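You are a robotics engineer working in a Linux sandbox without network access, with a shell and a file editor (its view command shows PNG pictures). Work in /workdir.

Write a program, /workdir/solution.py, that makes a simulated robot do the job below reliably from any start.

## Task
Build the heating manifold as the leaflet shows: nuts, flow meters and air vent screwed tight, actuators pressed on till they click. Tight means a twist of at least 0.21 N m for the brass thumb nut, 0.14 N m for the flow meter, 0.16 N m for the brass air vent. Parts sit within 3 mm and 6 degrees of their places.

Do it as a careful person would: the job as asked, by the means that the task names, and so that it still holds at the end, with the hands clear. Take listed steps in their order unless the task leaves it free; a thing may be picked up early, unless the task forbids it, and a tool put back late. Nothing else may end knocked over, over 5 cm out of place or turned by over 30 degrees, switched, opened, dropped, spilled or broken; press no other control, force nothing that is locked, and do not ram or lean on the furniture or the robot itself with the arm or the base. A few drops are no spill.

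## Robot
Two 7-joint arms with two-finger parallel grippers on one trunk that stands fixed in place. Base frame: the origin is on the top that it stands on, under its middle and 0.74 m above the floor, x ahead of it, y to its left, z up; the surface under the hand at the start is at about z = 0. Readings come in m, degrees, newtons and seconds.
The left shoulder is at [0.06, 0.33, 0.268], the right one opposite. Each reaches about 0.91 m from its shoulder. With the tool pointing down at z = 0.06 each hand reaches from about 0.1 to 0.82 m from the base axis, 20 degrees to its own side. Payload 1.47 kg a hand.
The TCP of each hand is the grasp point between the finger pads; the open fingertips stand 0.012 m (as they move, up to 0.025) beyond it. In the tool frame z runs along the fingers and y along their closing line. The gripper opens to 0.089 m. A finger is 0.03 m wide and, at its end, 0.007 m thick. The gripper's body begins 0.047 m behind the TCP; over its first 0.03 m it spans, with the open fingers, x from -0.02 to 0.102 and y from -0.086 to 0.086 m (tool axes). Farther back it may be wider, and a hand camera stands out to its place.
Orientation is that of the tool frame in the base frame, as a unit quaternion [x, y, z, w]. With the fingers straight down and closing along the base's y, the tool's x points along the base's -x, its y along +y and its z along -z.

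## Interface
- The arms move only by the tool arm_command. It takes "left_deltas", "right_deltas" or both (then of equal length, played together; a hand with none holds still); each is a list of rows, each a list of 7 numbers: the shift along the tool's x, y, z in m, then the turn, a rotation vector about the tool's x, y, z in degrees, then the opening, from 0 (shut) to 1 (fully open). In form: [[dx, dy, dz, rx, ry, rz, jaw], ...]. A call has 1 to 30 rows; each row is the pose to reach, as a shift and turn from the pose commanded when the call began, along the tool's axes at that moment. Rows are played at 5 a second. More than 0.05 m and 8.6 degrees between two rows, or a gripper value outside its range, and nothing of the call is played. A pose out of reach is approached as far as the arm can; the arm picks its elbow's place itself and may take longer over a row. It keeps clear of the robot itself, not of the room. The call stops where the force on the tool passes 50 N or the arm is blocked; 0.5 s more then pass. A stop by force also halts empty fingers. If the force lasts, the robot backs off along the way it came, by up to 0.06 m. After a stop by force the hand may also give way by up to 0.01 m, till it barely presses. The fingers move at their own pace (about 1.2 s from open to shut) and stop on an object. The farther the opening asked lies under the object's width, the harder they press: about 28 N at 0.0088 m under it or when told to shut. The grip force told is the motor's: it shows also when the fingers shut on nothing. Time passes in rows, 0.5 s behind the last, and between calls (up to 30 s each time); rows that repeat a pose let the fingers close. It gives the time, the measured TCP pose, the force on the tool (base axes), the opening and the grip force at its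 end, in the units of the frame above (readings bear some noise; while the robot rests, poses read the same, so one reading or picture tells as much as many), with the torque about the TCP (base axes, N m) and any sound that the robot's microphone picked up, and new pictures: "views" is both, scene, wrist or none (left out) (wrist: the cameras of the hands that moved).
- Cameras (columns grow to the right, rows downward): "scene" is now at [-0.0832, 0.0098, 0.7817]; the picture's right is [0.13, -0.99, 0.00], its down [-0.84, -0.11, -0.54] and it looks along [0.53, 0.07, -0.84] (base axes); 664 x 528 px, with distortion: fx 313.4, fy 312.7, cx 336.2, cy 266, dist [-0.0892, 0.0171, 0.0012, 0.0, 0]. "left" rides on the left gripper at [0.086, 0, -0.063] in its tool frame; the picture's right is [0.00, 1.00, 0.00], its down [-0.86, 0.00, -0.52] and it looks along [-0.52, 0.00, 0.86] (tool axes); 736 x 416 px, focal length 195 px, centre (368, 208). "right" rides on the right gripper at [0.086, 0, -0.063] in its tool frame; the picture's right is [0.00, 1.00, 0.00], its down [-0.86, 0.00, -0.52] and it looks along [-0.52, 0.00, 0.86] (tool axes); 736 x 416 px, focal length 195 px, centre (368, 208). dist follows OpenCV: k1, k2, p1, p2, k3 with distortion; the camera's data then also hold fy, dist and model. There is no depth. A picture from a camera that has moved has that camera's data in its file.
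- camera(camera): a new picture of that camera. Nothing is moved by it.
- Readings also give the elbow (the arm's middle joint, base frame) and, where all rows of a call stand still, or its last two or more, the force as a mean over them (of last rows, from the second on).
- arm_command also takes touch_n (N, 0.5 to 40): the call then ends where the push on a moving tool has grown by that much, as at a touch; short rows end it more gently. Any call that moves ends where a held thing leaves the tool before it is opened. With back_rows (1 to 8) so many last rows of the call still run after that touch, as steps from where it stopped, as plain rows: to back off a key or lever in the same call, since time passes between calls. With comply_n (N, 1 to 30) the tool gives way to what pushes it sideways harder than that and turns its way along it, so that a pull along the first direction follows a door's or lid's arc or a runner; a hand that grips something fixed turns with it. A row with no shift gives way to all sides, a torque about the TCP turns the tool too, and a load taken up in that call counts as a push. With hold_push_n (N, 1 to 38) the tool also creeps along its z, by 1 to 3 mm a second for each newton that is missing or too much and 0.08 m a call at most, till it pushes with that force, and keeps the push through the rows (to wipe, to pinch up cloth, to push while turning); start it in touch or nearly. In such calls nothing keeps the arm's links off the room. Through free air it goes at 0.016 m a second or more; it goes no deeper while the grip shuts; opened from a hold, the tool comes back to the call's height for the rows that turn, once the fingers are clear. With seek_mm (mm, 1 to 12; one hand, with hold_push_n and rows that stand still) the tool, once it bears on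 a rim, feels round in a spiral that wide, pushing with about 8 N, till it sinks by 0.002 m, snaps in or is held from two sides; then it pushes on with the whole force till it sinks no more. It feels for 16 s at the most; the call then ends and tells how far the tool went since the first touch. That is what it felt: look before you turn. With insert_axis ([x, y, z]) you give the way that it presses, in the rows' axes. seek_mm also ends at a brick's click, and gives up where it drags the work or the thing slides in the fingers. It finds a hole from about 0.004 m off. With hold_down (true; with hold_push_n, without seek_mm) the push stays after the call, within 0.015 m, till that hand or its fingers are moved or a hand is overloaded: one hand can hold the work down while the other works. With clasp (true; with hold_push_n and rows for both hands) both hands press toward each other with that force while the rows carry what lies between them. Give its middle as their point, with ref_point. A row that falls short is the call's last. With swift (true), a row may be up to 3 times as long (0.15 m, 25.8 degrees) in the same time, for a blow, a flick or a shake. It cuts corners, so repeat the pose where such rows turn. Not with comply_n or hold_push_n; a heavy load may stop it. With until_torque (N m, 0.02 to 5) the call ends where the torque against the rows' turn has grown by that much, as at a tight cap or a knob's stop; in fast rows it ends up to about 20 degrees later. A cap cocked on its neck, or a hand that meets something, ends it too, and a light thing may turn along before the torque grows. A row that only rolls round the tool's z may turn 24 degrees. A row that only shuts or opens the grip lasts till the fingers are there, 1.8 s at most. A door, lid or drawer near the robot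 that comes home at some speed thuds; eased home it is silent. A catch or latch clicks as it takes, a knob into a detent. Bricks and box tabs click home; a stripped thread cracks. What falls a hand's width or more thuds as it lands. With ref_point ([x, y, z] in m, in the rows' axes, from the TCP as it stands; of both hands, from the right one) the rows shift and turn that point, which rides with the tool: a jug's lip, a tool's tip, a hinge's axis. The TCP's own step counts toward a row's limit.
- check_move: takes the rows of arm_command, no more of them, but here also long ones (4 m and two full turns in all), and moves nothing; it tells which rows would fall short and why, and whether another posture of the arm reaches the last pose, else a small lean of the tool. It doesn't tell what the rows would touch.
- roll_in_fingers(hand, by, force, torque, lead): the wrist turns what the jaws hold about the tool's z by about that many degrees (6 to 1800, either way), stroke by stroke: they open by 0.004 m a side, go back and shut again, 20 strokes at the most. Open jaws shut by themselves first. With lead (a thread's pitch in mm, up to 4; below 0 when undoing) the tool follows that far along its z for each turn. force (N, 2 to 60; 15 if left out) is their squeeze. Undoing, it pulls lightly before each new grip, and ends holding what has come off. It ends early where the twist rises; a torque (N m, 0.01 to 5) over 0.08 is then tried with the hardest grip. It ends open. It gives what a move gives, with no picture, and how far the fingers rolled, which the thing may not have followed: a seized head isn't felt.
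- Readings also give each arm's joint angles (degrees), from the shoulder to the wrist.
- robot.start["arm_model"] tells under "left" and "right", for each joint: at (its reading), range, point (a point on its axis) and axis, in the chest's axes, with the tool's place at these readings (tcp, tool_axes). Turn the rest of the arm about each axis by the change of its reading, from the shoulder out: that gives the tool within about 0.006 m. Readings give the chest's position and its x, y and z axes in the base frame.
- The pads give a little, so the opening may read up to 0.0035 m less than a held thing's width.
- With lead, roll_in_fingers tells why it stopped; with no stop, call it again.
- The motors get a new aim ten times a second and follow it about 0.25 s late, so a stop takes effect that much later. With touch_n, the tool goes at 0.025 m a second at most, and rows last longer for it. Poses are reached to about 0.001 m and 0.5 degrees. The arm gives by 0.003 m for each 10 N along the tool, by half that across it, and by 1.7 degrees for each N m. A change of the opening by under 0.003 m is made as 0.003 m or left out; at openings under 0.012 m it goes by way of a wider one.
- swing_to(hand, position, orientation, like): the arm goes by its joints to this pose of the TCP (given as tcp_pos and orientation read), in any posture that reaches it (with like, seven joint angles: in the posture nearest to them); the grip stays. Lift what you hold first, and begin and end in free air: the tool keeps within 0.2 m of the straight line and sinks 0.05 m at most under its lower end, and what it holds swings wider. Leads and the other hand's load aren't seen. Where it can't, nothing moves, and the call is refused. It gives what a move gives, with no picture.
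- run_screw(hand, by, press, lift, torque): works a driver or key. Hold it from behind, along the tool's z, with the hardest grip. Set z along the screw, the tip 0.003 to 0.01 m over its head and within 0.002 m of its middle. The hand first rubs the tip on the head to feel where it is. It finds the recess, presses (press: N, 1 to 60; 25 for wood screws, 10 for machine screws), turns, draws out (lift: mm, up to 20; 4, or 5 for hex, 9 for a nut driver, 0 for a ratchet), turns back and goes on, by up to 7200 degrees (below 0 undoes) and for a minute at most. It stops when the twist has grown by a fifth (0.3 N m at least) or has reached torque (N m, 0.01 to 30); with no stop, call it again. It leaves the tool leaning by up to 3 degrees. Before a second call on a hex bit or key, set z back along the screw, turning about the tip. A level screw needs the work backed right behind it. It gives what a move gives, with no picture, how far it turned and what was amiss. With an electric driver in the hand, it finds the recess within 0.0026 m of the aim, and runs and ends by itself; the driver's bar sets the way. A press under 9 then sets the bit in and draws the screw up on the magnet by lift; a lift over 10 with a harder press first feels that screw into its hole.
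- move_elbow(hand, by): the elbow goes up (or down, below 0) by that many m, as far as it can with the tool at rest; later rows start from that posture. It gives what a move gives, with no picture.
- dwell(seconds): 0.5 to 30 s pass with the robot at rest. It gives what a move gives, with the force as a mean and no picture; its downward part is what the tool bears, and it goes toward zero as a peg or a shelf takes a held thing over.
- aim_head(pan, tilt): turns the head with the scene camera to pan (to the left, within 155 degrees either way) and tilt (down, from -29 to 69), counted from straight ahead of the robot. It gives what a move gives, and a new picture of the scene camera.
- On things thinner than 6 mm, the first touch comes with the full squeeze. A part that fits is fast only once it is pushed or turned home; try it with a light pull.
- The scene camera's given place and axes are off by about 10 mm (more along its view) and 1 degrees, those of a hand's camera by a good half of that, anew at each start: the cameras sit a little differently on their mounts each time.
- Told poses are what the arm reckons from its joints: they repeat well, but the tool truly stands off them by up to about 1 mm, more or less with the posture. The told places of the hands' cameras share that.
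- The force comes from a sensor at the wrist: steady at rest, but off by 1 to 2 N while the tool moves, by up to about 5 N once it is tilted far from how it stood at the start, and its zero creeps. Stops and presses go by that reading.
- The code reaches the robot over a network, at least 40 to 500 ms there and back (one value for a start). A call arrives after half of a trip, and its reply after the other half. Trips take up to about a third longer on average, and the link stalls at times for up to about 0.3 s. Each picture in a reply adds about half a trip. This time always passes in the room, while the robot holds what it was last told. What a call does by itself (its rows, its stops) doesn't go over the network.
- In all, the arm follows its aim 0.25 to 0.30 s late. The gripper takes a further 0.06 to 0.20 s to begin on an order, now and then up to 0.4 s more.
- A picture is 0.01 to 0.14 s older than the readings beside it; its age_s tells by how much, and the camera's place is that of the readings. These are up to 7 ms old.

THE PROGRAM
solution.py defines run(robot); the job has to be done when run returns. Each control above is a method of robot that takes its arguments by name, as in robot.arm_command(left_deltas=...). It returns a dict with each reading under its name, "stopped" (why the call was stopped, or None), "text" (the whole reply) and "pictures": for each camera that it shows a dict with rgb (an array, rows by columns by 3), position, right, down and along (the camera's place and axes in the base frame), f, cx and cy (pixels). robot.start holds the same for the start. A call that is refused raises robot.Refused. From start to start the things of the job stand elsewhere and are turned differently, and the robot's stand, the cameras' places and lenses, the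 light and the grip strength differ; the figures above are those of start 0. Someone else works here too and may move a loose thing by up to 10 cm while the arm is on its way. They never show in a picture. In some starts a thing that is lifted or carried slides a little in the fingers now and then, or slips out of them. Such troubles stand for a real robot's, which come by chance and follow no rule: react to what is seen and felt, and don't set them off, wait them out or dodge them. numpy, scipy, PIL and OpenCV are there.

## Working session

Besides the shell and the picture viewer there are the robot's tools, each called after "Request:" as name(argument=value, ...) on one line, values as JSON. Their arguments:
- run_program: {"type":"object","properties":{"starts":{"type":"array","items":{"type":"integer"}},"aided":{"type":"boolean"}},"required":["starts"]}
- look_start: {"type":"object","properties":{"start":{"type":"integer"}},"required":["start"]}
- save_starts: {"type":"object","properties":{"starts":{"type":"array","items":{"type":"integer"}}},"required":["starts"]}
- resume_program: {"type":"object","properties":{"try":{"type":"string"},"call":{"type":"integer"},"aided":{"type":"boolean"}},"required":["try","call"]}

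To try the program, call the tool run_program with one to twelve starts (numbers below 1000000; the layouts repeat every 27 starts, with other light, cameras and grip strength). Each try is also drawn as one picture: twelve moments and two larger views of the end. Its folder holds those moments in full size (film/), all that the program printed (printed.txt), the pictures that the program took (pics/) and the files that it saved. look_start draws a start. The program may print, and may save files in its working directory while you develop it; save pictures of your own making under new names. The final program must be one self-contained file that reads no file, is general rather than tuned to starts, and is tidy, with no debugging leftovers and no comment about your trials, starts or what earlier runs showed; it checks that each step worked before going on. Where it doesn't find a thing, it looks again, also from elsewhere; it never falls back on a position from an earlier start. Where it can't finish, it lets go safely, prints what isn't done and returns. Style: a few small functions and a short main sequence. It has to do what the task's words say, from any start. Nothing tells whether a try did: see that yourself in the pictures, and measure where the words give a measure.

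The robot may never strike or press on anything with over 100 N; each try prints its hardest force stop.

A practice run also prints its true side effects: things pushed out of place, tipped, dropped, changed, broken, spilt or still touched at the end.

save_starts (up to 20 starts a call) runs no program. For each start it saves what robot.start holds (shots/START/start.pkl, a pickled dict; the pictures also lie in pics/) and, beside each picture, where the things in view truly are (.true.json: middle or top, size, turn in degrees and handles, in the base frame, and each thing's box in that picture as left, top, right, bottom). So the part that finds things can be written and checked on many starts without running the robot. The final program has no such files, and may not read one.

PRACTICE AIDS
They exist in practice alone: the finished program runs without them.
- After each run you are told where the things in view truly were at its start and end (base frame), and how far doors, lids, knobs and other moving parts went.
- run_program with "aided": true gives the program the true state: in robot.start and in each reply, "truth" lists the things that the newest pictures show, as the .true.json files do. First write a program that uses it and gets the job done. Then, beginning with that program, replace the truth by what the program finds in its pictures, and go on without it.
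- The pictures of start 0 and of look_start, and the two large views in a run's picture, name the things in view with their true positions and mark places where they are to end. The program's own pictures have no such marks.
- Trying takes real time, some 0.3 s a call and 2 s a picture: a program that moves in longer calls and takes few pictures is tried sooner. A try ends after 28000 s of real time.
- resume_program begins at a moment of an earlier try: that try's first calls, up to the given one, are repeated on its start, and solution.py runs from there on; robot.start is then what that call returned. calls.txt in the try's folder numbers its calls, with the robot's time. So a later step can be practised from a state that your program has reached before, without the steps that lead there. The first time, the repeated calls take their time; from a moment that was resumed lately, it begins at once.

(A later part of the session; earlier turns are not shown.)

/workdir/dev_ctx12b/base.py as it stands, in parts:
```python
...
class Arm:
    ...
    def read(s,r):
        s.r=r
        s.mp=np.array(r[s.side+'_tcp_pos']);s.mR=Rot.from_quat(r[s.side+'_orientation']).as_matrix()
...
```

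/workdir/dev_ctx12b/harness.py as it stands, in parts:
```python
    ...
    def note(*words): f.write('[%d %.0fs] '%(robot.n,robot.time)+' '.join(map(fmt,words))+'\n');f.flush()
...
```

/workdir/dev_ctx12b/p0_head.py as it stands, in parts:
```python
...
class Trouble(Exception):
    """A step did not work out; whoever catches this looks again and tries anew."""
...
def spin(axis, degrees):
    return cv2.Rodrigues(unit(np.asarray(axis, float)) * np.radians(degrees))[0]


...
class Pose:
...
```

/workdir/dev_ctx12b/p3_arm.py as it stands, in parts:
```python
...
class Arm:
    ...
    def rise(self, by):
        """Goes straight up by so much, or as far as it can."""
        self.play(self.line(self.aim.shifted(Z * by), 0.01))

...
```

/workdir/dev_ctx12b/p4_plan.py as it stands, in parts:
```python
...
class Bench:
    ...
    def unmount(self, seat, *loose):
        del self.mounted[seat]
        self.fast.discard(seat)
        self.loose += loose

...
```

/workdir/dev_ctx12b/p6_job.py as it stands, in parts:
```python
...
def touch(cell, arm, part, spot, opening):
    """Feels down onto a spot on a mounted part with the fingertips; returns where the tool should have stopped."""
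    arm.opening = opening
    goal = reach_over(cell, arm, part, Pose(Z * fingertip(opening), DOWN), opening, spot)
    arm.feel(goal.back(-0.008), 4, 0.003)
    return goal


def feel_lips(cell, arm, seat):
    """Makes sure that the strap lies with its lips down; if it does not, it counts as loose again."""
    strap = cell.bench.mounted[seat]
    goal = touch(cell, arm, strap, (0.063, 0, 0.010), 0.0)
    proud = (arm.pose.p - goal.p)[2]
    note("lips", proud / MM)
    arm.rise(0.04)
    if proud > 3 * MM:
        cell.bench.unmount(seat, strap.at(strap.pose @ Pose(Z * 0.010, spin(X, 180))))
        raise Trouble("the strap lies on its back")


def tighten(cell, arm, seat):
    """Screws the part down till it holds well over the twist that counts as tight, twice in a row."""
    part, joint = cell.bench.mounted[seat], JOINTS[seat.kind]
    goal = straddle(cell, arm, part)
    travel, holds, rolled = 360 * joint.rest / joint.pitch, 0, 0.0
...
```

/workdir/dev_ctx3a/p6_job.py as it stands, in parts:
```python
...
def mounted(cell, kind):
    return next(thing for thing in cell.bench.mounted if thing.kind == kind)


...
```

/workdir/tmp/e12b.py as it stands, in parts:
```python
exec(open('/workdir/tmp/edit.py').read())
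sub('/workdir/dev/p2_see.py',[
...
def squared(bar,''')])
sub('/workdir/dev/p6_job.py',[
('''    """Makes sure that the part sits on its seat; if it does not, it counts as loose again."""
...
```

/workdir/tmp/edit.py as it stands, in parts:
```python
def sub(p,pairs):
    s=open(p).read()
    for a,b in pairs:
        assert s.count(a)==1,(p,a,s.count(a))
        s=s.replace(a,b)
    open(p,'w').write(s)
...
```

```bash
cd /workdir && cat dev/p1_shapes.py
```

```text
# ---------------------------------------------------------------- shapes (given in mm, kept in m)

class Round:
    """A piece turned about an upright axis; `bore` hollows it and `taper` is its radius at the top."""

    def __init__(self, look, bottom, top, radius, taper=None, bore=0.0, x=0.0, y=0.0):
        self.look, self.centre = look, np.array([x, y, 0]) * MM
        self.bottom, self.top, self.bore = bottom * MM, top * MM, bore * MM
        self.radii = np.array([radius, taper or radius]) * MM
        self.flat = top - bottom < 0.5

    def circle(self, radius, z, spacing):
        count = max(8, int(2 * np.pi * radius / spacing))
        a = np.arange(count) * 2 * np.pi / count
        out = np.stack([np.cos(a), np.sin(a), 0 * a], 1)
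        return self.centre + out * radius + Z * z, out

    def creases(self, spacing):
        rims = [(self.radii[1], self.top)] + [(self.radii[0], self.bottom)] * (not self.flat)
        rims += [(self.bore, z) for _, z in rims if self.bore]
        return [(p, np.cross(Z, out)) for p, out in (self.circle(r, z, spacing) for r, z in rims)]

    def limbs(self, eye, spacing):
        if self.top - self.bottom < 4 * MM:
            return []
        count = max(2, int((self.top - self.bottom) / spacing))
        share = (np.arange(count)[:, None] + 0.5) / count
        dx, dy = (eye - self.centre)[:2]
        half = np.arccos(min(1.0, self.radii[0] / (np.hypot(dx, dy) + 1e-9)))
        found = []
        for a in np.arctan2(dy, dx) + np.array([half, -half]):
            low, high = (np.array([r * np.cos(a), r * np.sin(a), z]) for r, z in zip(self.radii, (self.bottom, self.top)))
            found.append((self.centre + low + share * (high - low), np.tile(unit(high - low), (count, 1))))
        return found

    def skin(self, spacing):
        found = []
        count = int(np.ceil((self.top - self.bottom) / spacing)) * (not self.flat)
        for share in (np.arange(count) + 0.5) / max(count, 1):
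            radius = self.radii @ [1 - share, share]
            p, out = self.circle(radius, self.bottom + share * (self.top - self.bottom), spacing)
            found.append((p, out, 2 * np.pi * radius * (self.top - self.bottom) / count / len(p)))
        for outer, z, way in [(self.radii[1], self.top, Z), (self.radii[0], self.bottom, -Z)][:2 - self.flat]:
            count = int(np.ceil((outer - self.bore) / spacing))
            for radius in self.bore + (np.arange(count) + 0.5) / count * (outer - self.bore):
                p, out = self.circle(radius, z, spacing)
                found.append((p, 0 * out + way, 2 * np.pi * radius * (outer - self.bore) / count / len(p)))
        return found

    def span(self, start, way, radius):
        s = start[:, :2] - self.centre[:2]
        a, b = (way[:, :2] ** 2).sum(1) + 1e-18, (s * way[:, :2]).sum(1)
        root = np.sqrt(np.maximum(b * b - a * ((s * s).sum(1) - radius ** 2), 0))
        return (-b - root) / a, (-b + root) / a

    def cuts(self, start, way, slack):
        """Which of the segments from start to start + way pass through this piece."""
        if self.flat:
            return np.zeros(len(start), bool)
        enter, leave = self.span(start, way, self.radii.min() - slack)
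        t = (np.array([[self.bottom + slack], [self.top - slack]]) - start[:, 2]) / (way[:, 2] + 1e-12)
        enter, leave = np.maximum(np.maximum(enter, t.min(0)), 0), np.minimum(np.minimum(leave, t.max(0)), 1)
        if not self.bore:
            return enter < leave
        inner = self.span(start, way, self.bore + slack)
        return (enter < leave) & ((enter < inner[0]) | (leave > inner[1]))

    def distance(self, points):
        out = np.linalg.norm((points - self.centre)[..., :2], axis=-1) - self.radii.max()
        over = np.abs(points[..., 2] - (self.top + self.bottom) / 2) - (self.top - self.bottom) / 2
        return np.hypot(np.maximum(out, 0), np.maximum(over, 0)) + np.minimum(np.maximum(out, over), 0)


class Block:
    """A box; one without thickness is a printed patch. Only sharp ones are fitted by their edges."""

    def __init__(self, look, xs, ys, zs, sharp=True):
        self.look, self.sharp = look, sharp
        self.low, self.high = np.sort([xs, ys, zs], axis=1).T * MM
        self.size = self.high - self.low

    def grid(self, axes, spacing):
        """Points spread along the given axes, at both ends of the others."""
        ticks = []
        for k in range(3):
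            count = max(1, int(round(self.size[k] / spacing)))
            spread = self.low[k] + (np.arange(count) + 0.5) / count * self.size[k]
            ticks.append(spread if k in axes else np.unique([self.low[k], self.high[k]]))
        return np.stack(np.meshgrid(*ticks), -1).reshape(-1, 3)

    def creases(self, spacing):
        lines = [(self.grid([k], spacing), k) for k in range(3) if self.size[k] > 2.5 * MM and self.sharp]
        return [(p, 0 * p + np.eye(3)[k]) for p, k in lines]

    def limbs(self, eye, spacing):
        return []

    def skin(self, spacing):
        found = []
        for k in range(3):
            across = [j for j in range(3) if j != k]
            if self.size[across].min() > 0:
                p = self.grid(across, spacing)
                side = np.sign(p[:, [k]] - (self.low + self.high)[k] / 2) if self.size[k] else np.sign(p[:, [k]])
                found.append((p, side * np.eye(3)[k], self.size[across].prod() * (1 + bool(self.size[k])) / len(p)))
        return found

    def cuts(self, start, way, slack):
        if self.size.min() <= 2 * slack:
            return np.zeros(len(start), bool)
        t = (np.array([self.low + slack, self.high - slack])[:, None] - start) / (way + 1e-12)
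        return np.maximum(t.min(0).max(1), 0) < np.minimum(t.max(0).min(1), 1)

    def distance(self, points):
        out = np.abs(points - (self.low + self.high) / 2) - self.size / 2
        return np.linalg.norm(np.maximum(out, 0), axis=-1) + np.minimum(out.max(-1), 0)


class Shape:
    """Pieces in one frame; a later piece covers the skin of an earlier one."""

    def __init__(self, *pieces, spacing=3.0):
        self.pieces, self.spacing = pieces, spacing * MM
        self.creases = [line for piece in pieces for line in piece.creases(self.spacing)]
        points, normals, areas, looks = [], [], [], []
        for k, piece in enumerate(pieces):
            for p, n, area in piece.skin(1.4 * self.spacing):
                bare = np.ones(len(p), bool)
                for j, other in enumerate(pieces):
                    if j != k:
                        bare &= other.distance(p + n * 0.3 * MM * (j < k)) > 0.1 * MM * (j > k)
                points.append(p[bare])
                normals.append(n[bare])
                areas += [area] * bare.sum()
                looks += [piece.look] * bare.sum()
        self.points, self.normals = np.vstack(points), np.vstack(normals)
        self.areas, self.looks = np.array(areas), np.array(looks)
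        self.corners = np.vstack([self.points] + [p for p, _ in self.creases])
        self.middle = (self.corners.min(0) + self.corners.max(0)) / 2
        self.reach = np.linalg.norm(self.corners - self.middle, axis=1).max()

    def hides(self, points, eye, slack=0.3 * MM):
        return np.any([piece.cuts(points, eye - points, slack) for piece in self.pieces if piece.look != "clear"], 0)

    def distance(self, points):
        return np.min([piece.distance(points) for piece in self.pieces], 0)

    def upper_side(self, pose):
        """The skin that shows from above in this pose: its points, their shares of it, and their looks."""
        shares = self.areas * (self.normals @ pose.R[2])
        shown = (shares > 0.3 * self.areas) & ~self.hides(self.points, pose.local(Z))
        return pose(self.points[shown]), shares[shown] / shares[shown].sum(), self.looks[shown]

    def outline(self, eye):
        """Points and directions of the edges that show from the eye."""
        lines = self.creases + [line for piece in self.pieces for line in piece.limbs(eye, self.spacing)]
        points, tangents = (np.vstack(part) for part in zip(*lines))
        shown = ~self.hides(points, eye)
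        return points[shown], tangents[shown]


def bar_shape(colour):
    """Along x lies the bar, with the thermometer well at +x; z points up from its axis."""
    pieces = [Block("steel", (-142, 142), (-16, 16), (-12, 12)), Block("steel", (-142, 142), (-12, 12), (-16, 16)),
              Block("steel", (-142, 142), (-14.3, 14.3), (-14.3, 14.3), sharp=False),
              Round("brass", 16, 37, 9, bore=4, x=WELL), Round("brass", 16, 19, 14, x=VENT_PORT)]
    pieces.append(Round("brass", 19, 28, 6.5, x=VENT_PORT) if colour == "red" else Round("brass", 19, 25, 9, x=VENT_PORT))
    for x in PORTS:
        pieces += [Round("brass", -38, -16, 10, x=x), Round("brass", 16, 19, 14, x=x)]
        pieces.append(Round("brass", 19, 31, 8, x=x) if colour == "red" else Round("brass", 19, 31, 12.5, x=x))
    for s in (-1, 1):
        pieces += [Block("brass", (142 * s, 155 * s), (-14, 14), (-12, 12), sharp=False),
                   Block(colour, (-70, 70), (16 * s, 16 * s), (-6, 6)),
                   Block(colour, (105 * s, 109 * s), (-13, 13), (16.3, 16.3))]
        pieces += [Block(colour, (105 * s, 109 * s), (y, y), (-12, 12)) for y in (-16.3, 16.3)]
    return Shape(*pieces, spacing=5)


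def base_shape():
    """The origin is the middle of the plate's top."""
    pieces = [Block("plate", (-85, 85), (-150, 150), (-6, 0))]
    for s, colour in ((1, "red"), (-1, "blue")):
        pieces += [Block(colour, (69 * s, 81 * s), (-70, 70), (0.2, 0.2)), Block(colour, (7 * s, 21 * s), (-25, 25), (0.2, 0.2)),
                   Block("steel", (-71, 71), (78 * s, 98 * s), (0, 31), sharp=False), Round("steel", 31, 90, 3, y=STUD * s)]
        pieces += [Block("steel", (x, x + 6), (78 * s, 98 * s), (31, 50), sharp=False) for x in (-67.5, -28.5, 22.5, 61.5)]
    return Shape(*pieces, spacing=5)


def thermometer_shape(colour):
    return Shape(Round("steel", 0, 21, 3.5), Round(colour, 21, 31, 18), Round("white", 31, 31, 15.2))


def fingertip(opening):
    """How far the fingertips stand beyond the TCP: they swing on 55 mm links."""
    return np.sqrt(0.055 ** 2 - (opening / 2 - 0.009) ** 2) - 0.030


@functools.cache
def hand_shape(width, opening):
    """The hand with its camera, and the room that its fingers sweep between the two openings."""
    tip, inner, outer = fingertip(width) / MM, width / 2 / MM, opening / 2 / MM
    pieces = [Block("white", (-34, 34), (-54, 54), (-100, -47)), Round("white", -240, -100, 45)]
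    for s in (-1, 1):
        pieces += [Block("black", (-half, half), (s * inner, s * (outer + thick)), (tip - far, tip - near))
                   for half, thick, near, far in ((15, 7, 0, 14), (15, 12, 14, 42), (16, 22, 42, 56), (12, 36, 56, 66), (12, 50, 66, 85))]
    return Shape(*pieces, Block("clear", (34, 102), (-30, 30), (-90, -47)), spacing=6)


def fixtures_shape():
    """What is fixed to the bench around the base: rests for the bars, pegs for the thermometers, and a label."""
    rests = [Block("wood", (x - 8, x + 8), (y - 28, y + 28), (-6, 20)) for x in (-88, 88) for y in (244, 334)]
    pegs = [Round("wood", -6, 20, 11, x=70, y=y) for y in (-292, -362)]
    return Shape(*rests, *pegs, Block("white", (265, 305), (-410, -245), (-7, -5)))


PORTS, WELL, VENT_PORT, STUD, BAR_OFFSET = (-50, 0, 50), 127, -127, 88, 45
MAT_TOP, PLATE_TOP = 0.009, 0.015
SHAPES = {
    "base": base_shape(),
    "stripes": Shape(*(piece for piece in base_shape().pieces if piece.look in ("red", "blue"))),
    "fixtures": fixtures_shape(),
    "leaflet": Shape(Block("white", (0, 150), (-214, 214), (-10, 305)), spacing=8),
    "robot": Shape(Round("black", 0, 400, 32), Round("black", 0, 12, 55), *(Round("white", 0, top, radius, x=60, y=y)
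                   for y in (-330, 330) for top, radius in ((12, 66), (330, 50))),
                   *(Block("white", (-40, 20), (y - 30, y + 30), (0, 70)) for y in (-330, 330)), spacing=8),
    "red bar": bar_shape("red"),
    "blue bar": bar_shape("blue"),
    "strap": Shape(Block("steel", (-66, 66), (-10, 10), (0, 10)), Block("steel", (-66, -62), (-10, 10), (-5, 0), False),
                   Block("steel", (62, 66), (-10, 10), (-5, 0), False), Round("black", 10, 10, 4)),
    "nut": Shape(Round("brass", 0, 5.5, 7), Round("brass", 5.5, 14, 14), Round("black", 14, 14, 2.5)),
    "meter": Shape(Round("brass", 0, 15, 12.5), Round("black", 15, 27, 9.5), Round("clear", 27, 62, 7)),
    "collar": Shape(Round("red", 0, 13, 15.3, bore=9.8)),
    "vent": Shape(Round("brass", 0, 14, 11.5), Round("brass", 14, 47, 15), Round("black", 47, 56, 4.2)),
    "actuator": Shape(Round("grey", 0, 8.2, 17.8, bore=12.5), Round("white", 8.2, 31, 21), Round("grey", 7.5, 8.2, 12.5),
                      Round("grey", 31, 34.2, 21), Round("white", 34.2, 45.5, 21), Round("white", 45.5, 50, 21, 17), Round("blue", 50, 51, 9.2)),
    "red thermometer": thermometer_shape("red"),
    "blue thermometer": thermometer_shape("blue"),
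}

PARTS = {"red bar": 1, "blue bar": 1, "strap": 2, "nut": 2, "meter": 3, "collar": 3, "vent": 1, "actuator": 3,
         "red thermometer": 1, "blue thermometer": 1}
BARS = ("red bar", "blue bar")
ROUND = set(PARTS) - {*BARS, "strap"}
RINGS = ("nut", "collar")

# The ways in which a thing can rest, each with the headings that look different.
UPRIGHT, UPSIDE_DOWN, AROUND, LEANING = (np.eye(3), [0]), (spin(Y, 180), [0]), range(0, 360, 20), 35
RESTS = {"base": [UPRIGHT], "strap": [(np.eye(3), range(0, 180, 6))],
         "nut": [UPRIGHT, (spin(Y, LEANING), AROUND[::2])], "collar": [UPRIGHT, (spin(Y, LEANING), AROUND[::2])],
         "meter": [UPRIGHT, (spin(Y, 97), AROUND)], "vent": [UPRIGHT, (spin(Y, 90), AROUND)],
         "actuator": [UPRIGHT, UPSIDE_DOWN, (spin(Y, 90), AROUND)]}
for colour in ("red", "blue"):
    RESTS[colour + " bar"] = [(spin(X, roll), range(0, 360, 5)) for roll in (0, 90, -90)]
    RESTS[colour + " thermometer"] = [UPRIGHT, (spin(Y, 53), AROUND[::2]), UPSIDE_DOWN]

# Further ways in which a part may lie once it has gone astray. A strap on its back is not looked for: only touch tells it from an upright one.
ON_EDGE = (spin(Y, 90), AROUND[::2])
TUMBLED = {"nut": [UPSIDE_DOWN, ON_EDGE], "collar": [ON_EDGE],
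           "red thermometer": [ON_EDGE], "blue thermometer": [ON_EDGE], "strap": [(spin(X, 90), range(0, 360, 6)), (spin(X, 180), [])]}
PROPPED = dict.fromkeys(BARS, [(spin(X, roll), range(0, 360, 5)) for roll in (45, 135, 180)])


# ---------------------------------------------------------------- the leaflet

Seat = collections.namedtuple("Seat", "kind support x y z turn", defaults=[0])
LEAFLET = [
    [Seat("red bar", "base", 45, 0, 46, -90), Seat("blue bar", "base", -45, 0, 46, -90)],
    [Seat("strap", "base", 0, y, 62.5) for y in (STUD, -STUD)],
    [Seat("nut", "base", 0, y, 72.5) for y in (STUD, -STUD)],
    [Seat("meter", "red bar", x, 0, 20) for x in PORTS],
    [Seat("collar", "red bar", x, 0, 34.5) for x in PORTS],
    [Seat("vent", "red bar", VENT_PORT, 0, 20)],
    [Seat("actuator", "blue bar", x, 0, 20) for x in PORTS],
    [Seat(colour + " thermometer", colour + " bar", WELL, 0, 18) for colour in ("red", "blue")],
]

# How a part goes on: the heights (mm) over its final place at which it meets the rim of its seat and at which it
# rests once it has slid on; for a thread, the pitch (mm) and the twist (N m) that counts as tight.
Joint = collections.namedtuple("Joint", "rim rest pitch tight", defaults=[0, 0, 0])
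JOINTS = {"red bar": Joint(20), "blue bar": Joint(20), "strap": Joint(25.5), "nut": Joint(15.5, 5.5, 1.0, 0.21),
          "meter": Joint(10, 5, 1.5, 0.14), "collar": Joint(48), "vent": Joint(10, 5, 1.5, 0.16), "actuator": Joint(10, 2),
          "red thermometer": Joint(19), "blue thermometer": Joint(19)}
```

```bash
cd /workdir && export OMP_NUM_THREADS=1 OPENBLAS_NUM_THREADS=1 && cat > tmp/e13a.py <<'EOF'
exec(open('/workdir/tmp/edit.py').read())
sub('/workdir/dev/p6_job.py', [('''def feel_lips(cell, arm, seat):
    """Makes sure that the strap lies with its lips down; if it does not, it counts as loose again."""
    strap = cell.bench.mounted[seat]
    goal = touch(cell, arm, strap, (0.063, 0, 0.010), 0.0)
    proud = (arm.pose.p - goal.p)[2]
    note("lips", proud / MM)
    arm.rise(0.04)
    if proud > 3 * MM:
        cell.bench.unmount(seat, strap.at(strap.pose @ Pose(Z * 0.010, spin(X, 180))))
        raise Trouble("the strap lies on its back")
''','''def feel_lips(cell, arm, seat):
    """Makes sure that the strap lies flat and with its lips down; if it does not, it counts as loose again."""
    strap = cell.bench.mounted[seat]

    def proud(x):
        goal = touch(cell, arm, strap, (x, 0, 0.010), 0.0)
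        by = (arm.pose.p - goal.p)[2]
        note("lips", x / MM, by / MM)
        arm.rise(0.04)
        return by

    if (end := proud(0.063)) > 3 * MM:
        on_back = proud(0.040) < end - 2.5 * MM
        cell.bench.unmount(seat, strap.at(strap.pose @ (Pose(Z * 0.010, spin(X, 180)) if on_back else Pose(Z * 0.003))))
        raise Trouble("the strap lies on its back" if on_back else "the strap does not lie flat")
''')])
EOF
cat tmp/edit.py; grep -n "lips\|TROUBLE\|poke\|inspect" runs/031_start342/notes.txt | sed -n 1,60p | cut -c1-190
```

```text
def sub(p,pairs):
    s=open(p).read()
    for a,b in pairs:
        assert s.count(a)==1,(p,a,s.count(a))
        s=s.replace(a,b)
    open(p,'w').write(s)
def between(p,a,b,new):
    s=open(p).read();i=s.index(a);j=s.index(b,i) if b else len(s)
    open(p,'w').write(s[:i]+new+s[j:])
9:[78 216s] poke [0.0,0.0] 3.89 [-0.07,0.35] [-0.1,0.1,-4.3]
11:[84 224s] inspect red bar(404,101,60|0){-0.6,-0.8,0.7|0} [-0.28,0.66,-0.17] [0.22,0.13,-0.23] [1.59,0.55]
17:[100 258s] poke [0.0,0.0] 2.88 [-0.02,-0.29] [0.0,0.1,-5.5]
19:[107 272s] inspect blue bar(314,103,60|1){-0.1,-0.2,0.5|-1} [-2.6,0.5,-0.0] [0.8,0.11,0.04] [1.64,0.51]
24:[121 302s] inspect blue bar(314,100,60|1){-0.2,-1.4,0.7|-1} [0.25,0.61,-0.23] [0.63,0.05,-0.06] [1.62,0.51]
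26:[126 313s] inspect red bar(403,101,61|0){-0.0,-0.6,0.2|0} [-0.39,0.04,0.29] [0.09,0.13,-0.34] [1.53,0.55]
28:[130 319s] inspect blue bar(314,100,61|0){0.4,-1.3,0.4|0} [0.34,0.42,0.09] [0.18,0.02,0.01] [1.58,0.52]
34:[147 360s] poke [0.0,0.0] 9.88 [0.66,-0.1] [1.2,0.0,-1.2]
35:[149 362s] poke [1.5,0.0] 8.58 [0.56,0.3] [-0.4,0.1,-0.9]
36:[151 366s] poke [-1.5,0.0] 7.58 [0.36,-0.3] [2.4,-0.3,-1.1]
37:[153 368s] poke [0.0,1.5] 7.88 [0.56,0.3] [2.1,-1.0,-1.0]
38:[155 371s] poke [-0.0,-1.5] 6.78 [0.56,0.2] [2.6,0.4,-1.6]
41:[160 380s] poke [0.0,0.0] 5.98 [0.36,-0.39] [2.3,0.1,0.1]
43:[166 387s] inspect strap(359,190,81|0){-2.1,-0.7,1.2|2} [-0.26,0.49,0.83] [-0.07,0.11,-0.19] [1.98,0.47]
44:[168 396s] lips 4.64
45:[169 397s] TROUBLE the strap lies on its back
54:[208 483s] poke [0.0,0.0] 3.93 [-0.22,0.23] [-1.0,-0.4,-0.2]
56:[214 489s] inspect strap(359,190,83|1){-0.2,-1.4,1.9|179} [-0.2,1.3,3.1] [-0.19,0.83,0.04] [1.97,0.51]
57:[214 489s] TROUBLE the strap does not sit on its seat
63:[235 529s] poke [0.0,0.0] 28.3 [0.29,-0.16] [0.0,-1.1,-0.2]
64:[237 532s] poke [1.5,0.0] 29.7 [1.89,0.54] [-0.4,-0.2,1.1]
65:[239 536s] poke [-1.5,0.0] 1.44 [-1.41,-0.16] [-0.2,-0.4,0.8]
67:[245 543s] inspect strap(359,190,81|0){-1.8,-1.0,4.5|180} [-0.01,0.79,0.52] [0.08,-0.25,-0.12] [1.99,0.59]
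68:[247 551s] lips 4.94
69:[248 553s] TROUBLE the strap lies on its back
78:[288 638s] poke [0.0,0.0] 2.45 [0.38,0.2] [-0.7,0.3,0.1]
80:[295 646s] inspect strap(359,191,81|0){-0.1,-1.5,-1.0|0} [-0.33,1.15,0.97] [-0.19,-0.05,0.07] [1.98,0.5]
81:[297 655s] lips -0.463
90:[338 742s] poke [0.0,0.0] 1.52 [-0.24,-0.33] [-0.3,0.3,1.5]
92:[344 750s] inspect strap(358,12,82|0){0.6,0.0,-1.5|0} [0.5,0.34,1.51] [-0.15,-0.39,0.05] [1.99,0.67]
93:[346 759s] lips 0.137
95:[351 766s] inspect strap(359,190,80|0){0.2,-0.6,-0.5|0} [0.51,0.56,0.49] [-0.44,-0.16,0.52] [1.99,0.56]
97:[355 773s] inspect strap(359,12,80|0){0.2,-0.0,-0.0|0} [0.89,-0.28,0.01] [0.21,-0.34,0.21] [1.99,0.55]
103:[370 801s] poke [0.0,0.0] 5.77 [0.28,-1.26] [0.3,-3.4,0.5]
105:[376 808s] inspect nut(358,189,98|0){0.0,-1.4,2.0|0} [-0.3,-0.2,-2.0] [0.0,-0.0,-0.0] [1.72,0.52]
109:[383 983s] TROUBLE the nut did not get tight
112:[391 991s] inspect nut(359,189,99|0){-0.6,-1.0,-4.7|0} [0.14,-0.61,-1.27] [0.0,0.0,0.0] [1.52,0.42]
123:[429 1087s] poke [0.0,0.0] 5.64 [-0.56,-0.13] [-0.3,0.1,0.6]
125:[435 1094s] inspect nut(358,12,99|0){-0.2,-0.1,1.5|0} [-0.23,-0.07,-1.49] [0.0,-0.0,0.0] [1.69,0.53]
138:[478 1391s] poke [3.2,3.9] 10.1 [3.9,-2.9] [0.8,0.4,1.0]
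139:[480 1394s] poke [0.0,0.0] 3.85 [0.0,-0.94] [0.5,0.4,0.6]
141:[486 1401s] inspect meter(403,153,116|0){-0.3,-2.5,0.9|0} [-0.21,-0.07,-0.86] [-0.0,0.0,-0.0] [0.82,0.36]
152:[535 1595s] poke [5.0,0.4] 10.3 [0.6,-5.5] [0.5,0.9,1.0]
153:[537 1598s] poke [0.0,0.0] 4.71 [0.1,-1.01] [0.7,1.0,0.9]
155:[543 1604s] inspect meter(403,101,117|0){-0.1,-0.3,0.0|0} [0.01,0.03,-0.04] [0.0,-0.0,-0.0] [1.13,0.34]
169:[601 1804s] poke [5.0,-0.1] 8.96 [-0.2,-5.2] [0.6,0.5,0.9]
170:[603 1807s] poke [0.0,0.0] 3.66 [-0.22,-0.96] [0.8,0.9,1.5]
172:[609 1814s] inspect meter(403,51,116|0){0.0,-0.4,0.5|0} [0.14,-0.08,-0.55] [0.0,-0.0,-0.0] [1.21,0.34]
180:[633 1948s] poke [0.0,0.0] 10.2 [0.45,0.26] [-0.3,-1.3,-1.0]
181:[635 1952s] poke [1.5,0.0] 1.35 [-0.05,-1.24] [0.0,-1.7,-0.9]
183:[641 1959s] inspect collar(403,152,101|0){-0.4,-1.1,0.5|0} [0.46,0.13,-0.5] [0.0,0.0,0.0] [1.93,0.56]
192:[675 2029s] poke [0.0,0.0] 8.55 [-0.98,0.06] [-0.7,-1.8,-0.9]
193:[677 2032s] poke [1.5,0.0] 9.95 [-0.18,-0.74] [-0.7,-1.6,-0.5]
194:[679 2035s] poke [-1.5,0.0] 11 [0.52,1.26] [-0.6,-2.0,-0.5]
195:[681 2038s] poke [0.0,1.5] 11.4 [1.62,-0.14] [-1.1,-1.3,0.0]
196:[683 2042s] poke [-0.0,-1.5] -0.145 [-0.88,0.06] [-0.4,-1.3,0.1]
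198:[689 2048s] inspect collar(405,102,102|0){-0.8,-0.8,0.2|0} [-0.32,-0.02,-0.21] [-0.0,-0.0,0.0] [1.94,0.53]
207:[723 2126s] poke [0.0,0.0] 8.73 [0.92,-0.21] [-0.4,-1.9,-0.7]
208:[725 2130s] poke [1.5,0.0] -0.274 [0.22,-0.21] [-0.3,-1.7,-0.1]
210:[731 2137s] inspect collar(404,51,101|0){-0.5,0.2,0.8|0} [0.13,-0.15,-0.82] [-0.0,0.0,0.0] [1.96,0.54]
```

```bash
cd /workdir && cat dev/p2_see.py | sed -n 1,300p
```

```text
# ---------------------------------------------------------------- pictures

CAMERA = Pose([0.086, 0, -0.063], np.array([[0, 1, 0], [-0.8557, 0, -0.5175], [-0.5175, 0, 0.8557]]).T)
MAT_TINT = np.array([-0.3, 0.21, 0.0])

# Each look is a mixture over log(red / green), log(green / blue) and log(brightness / that of the mat):
# share, three means, three spreads.
LOOKS = {
    "mat": [(0.8, -0.3, 0.21, 0.0, 0.06, 0.05, 0.2), (0.2, -0.25, 0.2, -0.5, 0.1, 0.08, 0.4)],
    "wood": [(0.8, 0.28, 0.47, 0.55, 0.05, 0.08, 0.25), (0.2, 0.28, 0.45, 0.0, 0.08, 0.12, 0.4)],
    "red": [(1.0, 1.0, 0.1, -0.2, 0.35, 0.2, 0.5)],
    "blue": [(1.0, -0.5, -0.5, 0.1, 0.25, 0.2, 0.5)],
    "brass": [(0.85, 0.3, 0.9, 0.1, 0.15, 0.35, 0.7), (0.15, 0.05, 0.3, 1.1, 0.08, 0.2, 0.3)],
    "white": [(1.0, 0.07, 0.09, 0.9, 0.06, 0.07, 0.35)],
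    "grey": [(1.0, 0.03, 0.03, 0.3, 0.07, 0.08, 0.6)],
    "steel": [(1.0, 0.03, 0.03, 0.4, 0.08, 0.1, 0.6)],
    "black": [(1.0, 0.05, 0.1, -0.7, 0.15, 0.15, 0.45)],
    "clear": [(1.0, 0.05, 0.1, -0.1, 0.2, 0.15, 0.45)],
    "plate": [(1.0, -0.04, -0.07, 0.1, 0.05, 0.05, 0.3)],
}
TINT_LOW, TINT_STEP, TINT_BINS = np.array([-1.2, -1.2, -2.0]), np.array([0.04, 0.04, 0.125]), (80, 80, 32)


def evidence_table():
    """For each tint and look: the log odds of that look against the bare bench. The last row says nothing."""
    tints = TINT_LOW + TINT_STEP * (np.indices(TINT_BINS).reshape(3, -1).T + 0.5)
    odds = {}
    for look, blobs in LOOKS.items():
        odds[look] = 0.004 + sum(share * np.exp(-0.5 * (((tints - blob[:3]) / blob[3:]) ** 2).sum(1)) / np.prod(blob[3:]) / 15.75
                                 for share, *blob in blobs)
    bench = 0.45 * (odds["mat"] + odds["wood"]) + 0.1 * np.mean(list(odds.values()), 0)
    table = np.clip(np.log(np.array(list(odds.values())) / bench), -2.5, 2.0).T
    return np.vstack([table, np.zeros(len(LOOKS))]).astype(np.float32)


EVIDENCE = evidence_table()


def sample(image, uv):
    flat = np.ascontiguousarray(uv.reshape(-1, 2), np.float32)
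    count = len(flat)
    flat = np.resize(flat, (count // 1024 + 1, 1024, 2))
    values = cv2.remap(image, flat, None, cv2.INTER_LINEAR, borderMode=cv2.BORDER_REPLICATE)
    return values.reshape(-1, *image.shape[2:])[:count].reshape(*uv.shape[:-1], *image.shape[2:])


def balanced_tints(rgb):
    """Each pixel's tint, with the colour cast and the exposure taken from the mat."""
    logs = np.log(cv2.GaussianBlur(rgb.astype(np.float32), (0, 0), 0.7) + 4)
    tints = logs @ np.array([[1, 0, 1 / 3], [-1, 1, 1 / 3], [0, -1, 1 / 3]], np.float32)
    mat = tints[(np.abs(tints[..., :2] - MAT_TINT[:2]) < 0.15).all(-1)]
    return tints - (np.median(mat, axis=0) - MAT_TINT if len(mat) > 3000 else [0, 0, 4.25])


class Thing:
    def __init__(self, kind, pose, shape=None):
        self.kind, self.shape, self.pose = kind, shape or SHAPES[kind], pose
        self.mounted = False

    @property
    def middle(self):
        return self.pose(self.shape.middle)

    @property
    def corners(self):
        return self.pose(self.shape.corners)

    def distance(self, points):
        return self.shape.distance(self.pose.local(points))

    def at(self, pose):
        return Thing(self.kind, pose, self.shape)

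    def moved(self, turn=np.eye(3), shift=0.0):
        """The thing turned about its middle and shifted."""
        return self.at(Pose(self.middle + shift + turn @ (self.pose.p - self.middle), turn @ self.pose.R))

    def hides(self, points, eye, slack=0.3 * MM):
        points, eye = self.pose.local(points), self.pose.local(eye)
        near = np.linalg.norm(np.cross(self.shape.middle - eye, unit(points - eye)), axis=1) < self.shape.reach + 3 * MM
        if near.any():
            near[near] = self.shape.hides(points[near], eye, slack)
        return near


def edge_field(tones):
    """For each pixel, how clearly an edge peaks there, as a vector at twice the angle of its normal (length to 127)."""
    gx, gy = (cv2.Sobel(tones, -1, k, 1 - k, scale=0.25) for k in (1, 0))
    xx, yy, xy = (cv2.GaussianBlur(product.sum(-1), (0, 0), 0.6) for product in (gx * gx, gy * gy, gx * gy))
    peak = cv2.dilate(xx + yy, np.ones((3, 3))) + 0.06 ** 2
    return (127 * np.stack([xx - yy, 2 * xy], -1) / peak[..., None]).astype(np.int8)


class Picture:
    """A hand camera's picture; `mount` is how the camera truly sits, from where it is told to be."""

    def __init__(self, data, opening, mount):
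        axes = np.array([data["right"], data["down"], data["along"]]).T
        self.told = Pose(data["position"], Rotation.from_matrix(axes).as_matrix())
        self.tool, self.camera = self.told @ CAMERA.inv(), self.told @ mount
        self.focal, self.centre = data["f"], np.array([data["cx"], data["cy"]]) - 0.5
        self.rgb, self.size = data["rgb"], np.array(data["rgb"].shape[1::-1])
        self.field = edge_field(self.tones(self.rgb))
        bins = ((balanced_tints(self.rgb) - TINT_LOW) / TINT_STEP).astype(int)
        self.tints = np.ravel_multi_index(np.moveaxis(bins, -1, 0), TINT_BINS, mode="clip").astype(np.int32)
        self.hand = Thing("hand", self.tool, hand_shape(round(opening, 3), round(opening, 3)))
        self.background = np.zeros(self.tints.shape, np.float32)

    @staticmethod
    def tones(rgb):
        """Colours on a scale where a change of hue counts for more than one of brightness."""
        logs = np.log(rgb.astype(np.float32) + 25)
        return logs - 0.72 * logs.mean(-1, keepdims=True)

    def project(self, points, camera=None):
        q = (camera or self.camera).local(points)
        return self.centre + self.focal * q[..., :2] / np.maximum(q[..., 2:], 1e-3)

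    def rays(self, uv):
        q = (np.asarray(uv) - self.centre) / self.focal
        return unit(np.concatenate([q, np.ones_like(q[..., :1])], -1) @ self.camera.R.T)

    def shows(self, points, others=()):
        """Which points are in the picture and behind neither the hand nor one of the other things."""
        uv = self.project(points)
        shown = ((uv > 3) & (uv < self.size - 4)).all(-1)
        low = shown & (uv[:, 1] > 215)
        if low.any():
            shown[low] = ~self.hand.hides(points[low], self.camera.p, -MM)
        for other in others:
            shown &= ~other.hides(points, self.camera.p)
        return shown

    def unexplained(self, known):
        """The tints, blanked where the hand or a known thing is seen."""
        uv = np.stack(np.meshgrid(*(np.arange(1.5, side, 4) for side in self.size)), -1)
        shown = self.shows(self.camera.p + self.rays(uv.reshape(-1, 2)), known).reshape(uv.shape[:2])
        return np.where(shown.repeat(4, 0).repeat(4, 1)[:self.size[1], :self.size[0]], self.tints, -1)

    def explain(self, things):
        """Discounts the colours and edges that these things account for, as they speak for nothing that lies on them."""
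        masks, edges = {look: np.zeros(self.tints.shape, np.uint8) for look in LOOKS}, np.zeros(self.field.shape, np.float32)
        for thing in things:
            for uv, (nx, ny) in zip(*self.outline(thing, things)[1:]):
                ends = np.rint(uv + np.outer((-4, 4), (-ny, nx))).astype(int).tolist()
                cv2.line(edges, *ends, (nx * nx - ny * ny, 2 * nx * ny), 4)
            points = thing.pose(thing.shape.points)
            shown = self.shows(points, things)
            radii = 1.2 * thing.shape.spacing * self.focal / self.camera.local(points[shown])[:, 2] + 1
            for uv, radius, look in zip(self.project(points[shown]), radii, thing.shape.looks[shown]):
                cv2.circle(masks[look], np.rint(uv).astype(int).tolist(), int(radius), 1, -1)
        self.background = np.maximum(0, (EVIDENCE[self.tints] * np.stack(list(masks.values()), -1)).max(-1))
        self.field = (self.field - edges * np.maximum((self.field * edges).sum(-1, keepdims=True), 0)).astype(np.int8)

    def lookup(self, image, points):
        u, v = np.moveaxis(np.clip(np.rint(self.project(points)), 0, self.size - 1).astype(int), -1, 0)
        return image[v, u]

    def outline(self, thing, others=()):
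        """The thing's edges that show: their points in its frame, and their places and normals in the picture."""
        points, tangents = thing.shape.outline(thing.pose.local(self.camera.p))
        uv = self.project(thing.pose(points))
        along = self.project(thing.pose(points + tangents * MM)) - uv
        length = np.linalg.norm(along, axis=1) * self.camera.local(thing.pose(points))[:, 2] / self.focal
        keep = self.shows(thing.pose(points), others) & (length > 0.3 * MM)
        return points[keep], uv[keep], unit(along[keep][:, ::-1] * [1, -1])

    def edges_near(self, uv, normals, span):
        """For each place, how far along its normal the best edge lies, and how clear that edge is (0 to 1)."""
        steps = np.arange(-span - 1, span + 1.01, 0.5)
        lines = uv[:, None] + steps[:, None] * normals[:, None]
        sideways = normals[:, None, ::-1] * [1, -1]
        profile = self.tones(np.mean([sample(self.rgb, lines + k * sideways) for k in (-1, 0, 1)], 0))
        slope = np.linalg.norm(profile[:, 2:] - profile[:, :-2], axis=-1)
        before, here, after = slope[:, :-2], slope[:, 1:-1], slope[:, 2:]
        merit = (here >= before) * (here > after) * here / (here + 0.06) * np.exp(-(steps[2:-2] / span) ** 2)
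        rows, best = np.arange(len(uv)), merit.argmax(1)
        a, b, c = before[rows, best], here[rows, best], after[rows, best]
        offset = steps[2:-2][best] + 0.25 * np.clip((a - c) / (a - 2 * b + c - 1e-9), -1, 1)
        return offset, (merit.max(1, initial=0) > 0) * b * b / (b * b + 0.04 ** 2)

    def edge_match(self, thing, others, span):
        """The thing's edge points, with the places, normals and clearness of the nearest edges in the picture."""
        points, uv, normals = self.outline(thing, others)
        offset, weight = self.edges_near(uv, normals, span)
        return points, uv + normals * offset[:, None], normals, weight

    def misses(self, match, pose, camera=None):
        points, uv, normals, _ = match
        return ((self.project(pose(points), camera) - uv) * normals).sum(1)

    def agreement(self, thing, others, turns, shifts):
        """For each turn about its middle and shift of the thing: colour evidence, pixels covered, edge evidence, edge length."""
        shape, eye, middle = thing.shape, thing.pose.local(self.camera.p), thing.middle
        moved = lambda points: (points - middle) @ turns.transpose(0, 2, 1) + (middle + shifts)[:, None]
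        way = eye - shape.points
        pixels = shape.areas * (unit(way) * shape.normals).sum(1) * self.focal ** 2 / (way * way).sum(1)
        shown = pixels > 0
        shown[shown] = ~shape.hides(shape.points[shown], eye)
        points = thing.pose(shape.points[shown])
        pixels = pixels[shown] * self.shows(points, others)
        own = self.shows(points + 0.1 * unit(points - self.camera.p), [other for other in others if other.kind in PARTS and not other.mounted])
        colours = EVIDENCE[self.lookup(self.tints, moved(points)), [list(LOOKS).index(look) for look in shape.looks[shown]]]
        colours = np.maximum(colours - self.lookup(self.background, moved(points)), -2.5)
        points, _, normals = self.outline(thing, others)
        nx, ny = normals.T
        edges = (self.lookup(self.field, moved(thing.pose(points))) * np.c_[nx * nx - ny * ny, 2 * nx * ny]).sum((1, 2)) / 127
        spacing = shape.spacing * self.focal / np.linalg.norm(eye - shape.middle)
        return np.array(np.broadcast_arrays(np.where(own, colours, np.minimum(colours, 0)) @ pixels, pixels.sum(), edges * spacing, len(points) * spacing))


# ---------------------------------------------------------------- fitting shapes to pictures

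def robust_step(misses, weights, x, leeway, span):
    """One Gauss-Newton step on the misses (pixels); `leeway` is how far each parameter may plausibly be from 0."""
    now = misses(x)
    J = np.stack([(misses(x + step) - now) / 1e-5 for step in np.eye(len(x)) * 1e-5], 1)
    stiffness, step = np.diag(2.0 / np.asarray(leeway, float) ** 2), 0 * x
    for scale in (0.6 * span, 0.3 * span, 0.3 * span, 0.25 * span):
        w = weights / (1 + ((now + J @ step) / scale) ** 2) ** 2
        step = np.linalg.solve(J.T @ (J * w[:, None]) + stiffness, -J.T @ (w * now) - stiffness @ x)
    return x + step


def align(things, pictures, others, pivot, leeway, spans, focus=np.inf):
    """The motion about the pivot that lays the things' edges on those of the pictures; edges within the focus count most."""
    x = np.zeros(6)
    motion = lambda y: pivot.nudged(y) @ pivot.inv()
    for span in spans:
        moved = [thing.at(motion(x) @ thing.pose) for thing in things]
        matches = [(picture, thing, picture.edge_match(now, [*others, *(other for other in moved if other is not now)], span))
                   for picture in pictures for thing, now in zip(things, moved)]
        misses = lambda y: np.concatenate([picture.misses(match, motion(y) @ thing.pose) for picture, thing, match in matches])
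        weights = [match[-1] / (1 + (np.linalg.norm(thing.pose(match[0]) - pivot.p, axis=1) / focus) ** 2) for _, thing, match in matches]
        x = robust_step(misses, np.concatenate(weights), x, leeway, span)
    return motion(x)


def fit(thing, pictures, others=(), leeway=(0.008, 0.008, 0.004, 0.3, 0.3, 0.3), spans=(4, 3, 3, 2, 2), axes=np.eye(3)):
    """The thing, shifted along and turned about the given axes till its edges lie on those of the pictures."""
    return thing.at(align([thing], pictures, others, Pose(thing.middle, axes), leeway, spans) @ thing.pose)


def likeness(thing, pictures, others=(), turns=np.eye(3)[None], shifts=np.zeros((1, 3))):
    """How well the colours (-2.5 to 2) and the edges (-1 to 1) of the pictures agree with the thing."""
    colours, pixels, edges, length = sum(picture.agreement(thing, others, turns, shifts) for picture in pictures)
    return colours / (pixels + 30), edges / (length + 15)


def settle(thing, pictures, others, spread, axes=np.eye(3), shares=(1.0, 0.8, 0.55, 0.35)):
    """The thing, moved to the best pose nearby by trying many at a time in a narrowing spread."""
    dice = np.random.default_rng(0)
    for share in shares:
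        steps = dice.normal(size=(150, 6)) * spread * share
        steps = np.c_[steps[:, :3] @ axes.T, steps[:, 3:] @ axes.T]
        colours, edges = likeness(thing, pictures, others, Rotation.from_rotvec(steps[:, 3:]).as_matrix(), steps[:, :3])
        step = steps[np.argsort(colours + 2 * edges)[-4:]].mean(0)
        thing = thing.moved(Rotation.from_rotvec(step[3:]).as_matrix(), step[:3])
    return thing


def joint_likeness(things, pictures, others, motions):
    """How well the pictures agree with several things that have made each of these motions together."""
    turns, total = np.array([motion.R for motion in motions]), 0
    for thing, picture in itertools.product(things, pictures):
        shifts = np.array([motion(thing.middle) for motion in motions]) - thing.middle
        total = total + picture.agreement(thing, [*others, *(other for other in things if other is not thing)], turns, shifts)
    colours, pixels, edges, length = total
    return colours / (pixels + 30) + 2 * edges / (length + 15)


def displacement(things, pictures, others, pivot):
    """The level motion that the things have made together; a long one has to fit clearly better than a short one."""
    ticks, leeway = np.arange(-9, 10, 1.5) * MM, (0.004, 0.004, 1e-5, 1e-5, 1e-5, 0.015)
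    motions = [Pose(pivot.p + (x, y, 0), spin(Z, turn)) @ pivot.inv() for x in ticks for y in ticks for turn in range(-2, 3)]
    short, long = (align([thing.at(start @ thing.pose) for thing in things], pictures, others, pivot, leeway, (6, 4, 3, 2, 2), 0.07) @ start
                   for start in (Pose(), motions[joint_likeness(things, pictures, others, motions).argmax()]))
    return long if np.diff(joint_likeness(things, pictures, others, [short, long])) > 0.08 else short


def best_views(thing, pictures, others=(), count=3):
    points = thing.pose(thing.shape.points[::len(thing.shape.points) // 20])
    worth = [picture.shows(points, others).mean() / max(np.linalg.norm(picture.camera.p - thing.middle), 1.3 * thing.shape.reach) ** 3
             for picture in pictures]
    return [pictures[k] for k in np.argsort(worth)[::-1][:count] if worth[k] > 0.15 * max(worth) or worth[k] == max(worth)]


def rough_base(picture):
    """Where the base seems to stand in one picture, whose camera may sit well off its told place."""
    guesses = Survey([picture], [], (0.15, -0.35), (0.68, 0.35), lambda grid: [(MAT_TOP, True)]).candidates("base", RESTS["base"], 1)
    if not guesses:
        raise Trouble("the base is not in view")
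    shifts = np.stack(np.meshgrid(*[np.arange(-30, 31, 5) * MM] * 3), -1).reshape(-1, 3)
    stripes = Thing("stripes", guesses[0].pose)
    best = np.argsort(likeness(stripes, [picture], [], np.eye(3)[None], shifts)[0])[-3:]
    fits = [fit(settle(guesses[0].moved(shift=shift), [picture], [], [0.003] * 3 + [0.008] * 3), [picture],
                leeway=[0.02] * 3 + [0.03] * 3, spans=(4, 3, 2, 2)) for shift in shifts[best]]
    return max(fits, key=lambda base: likeness(base, [picture])[1][0])
```

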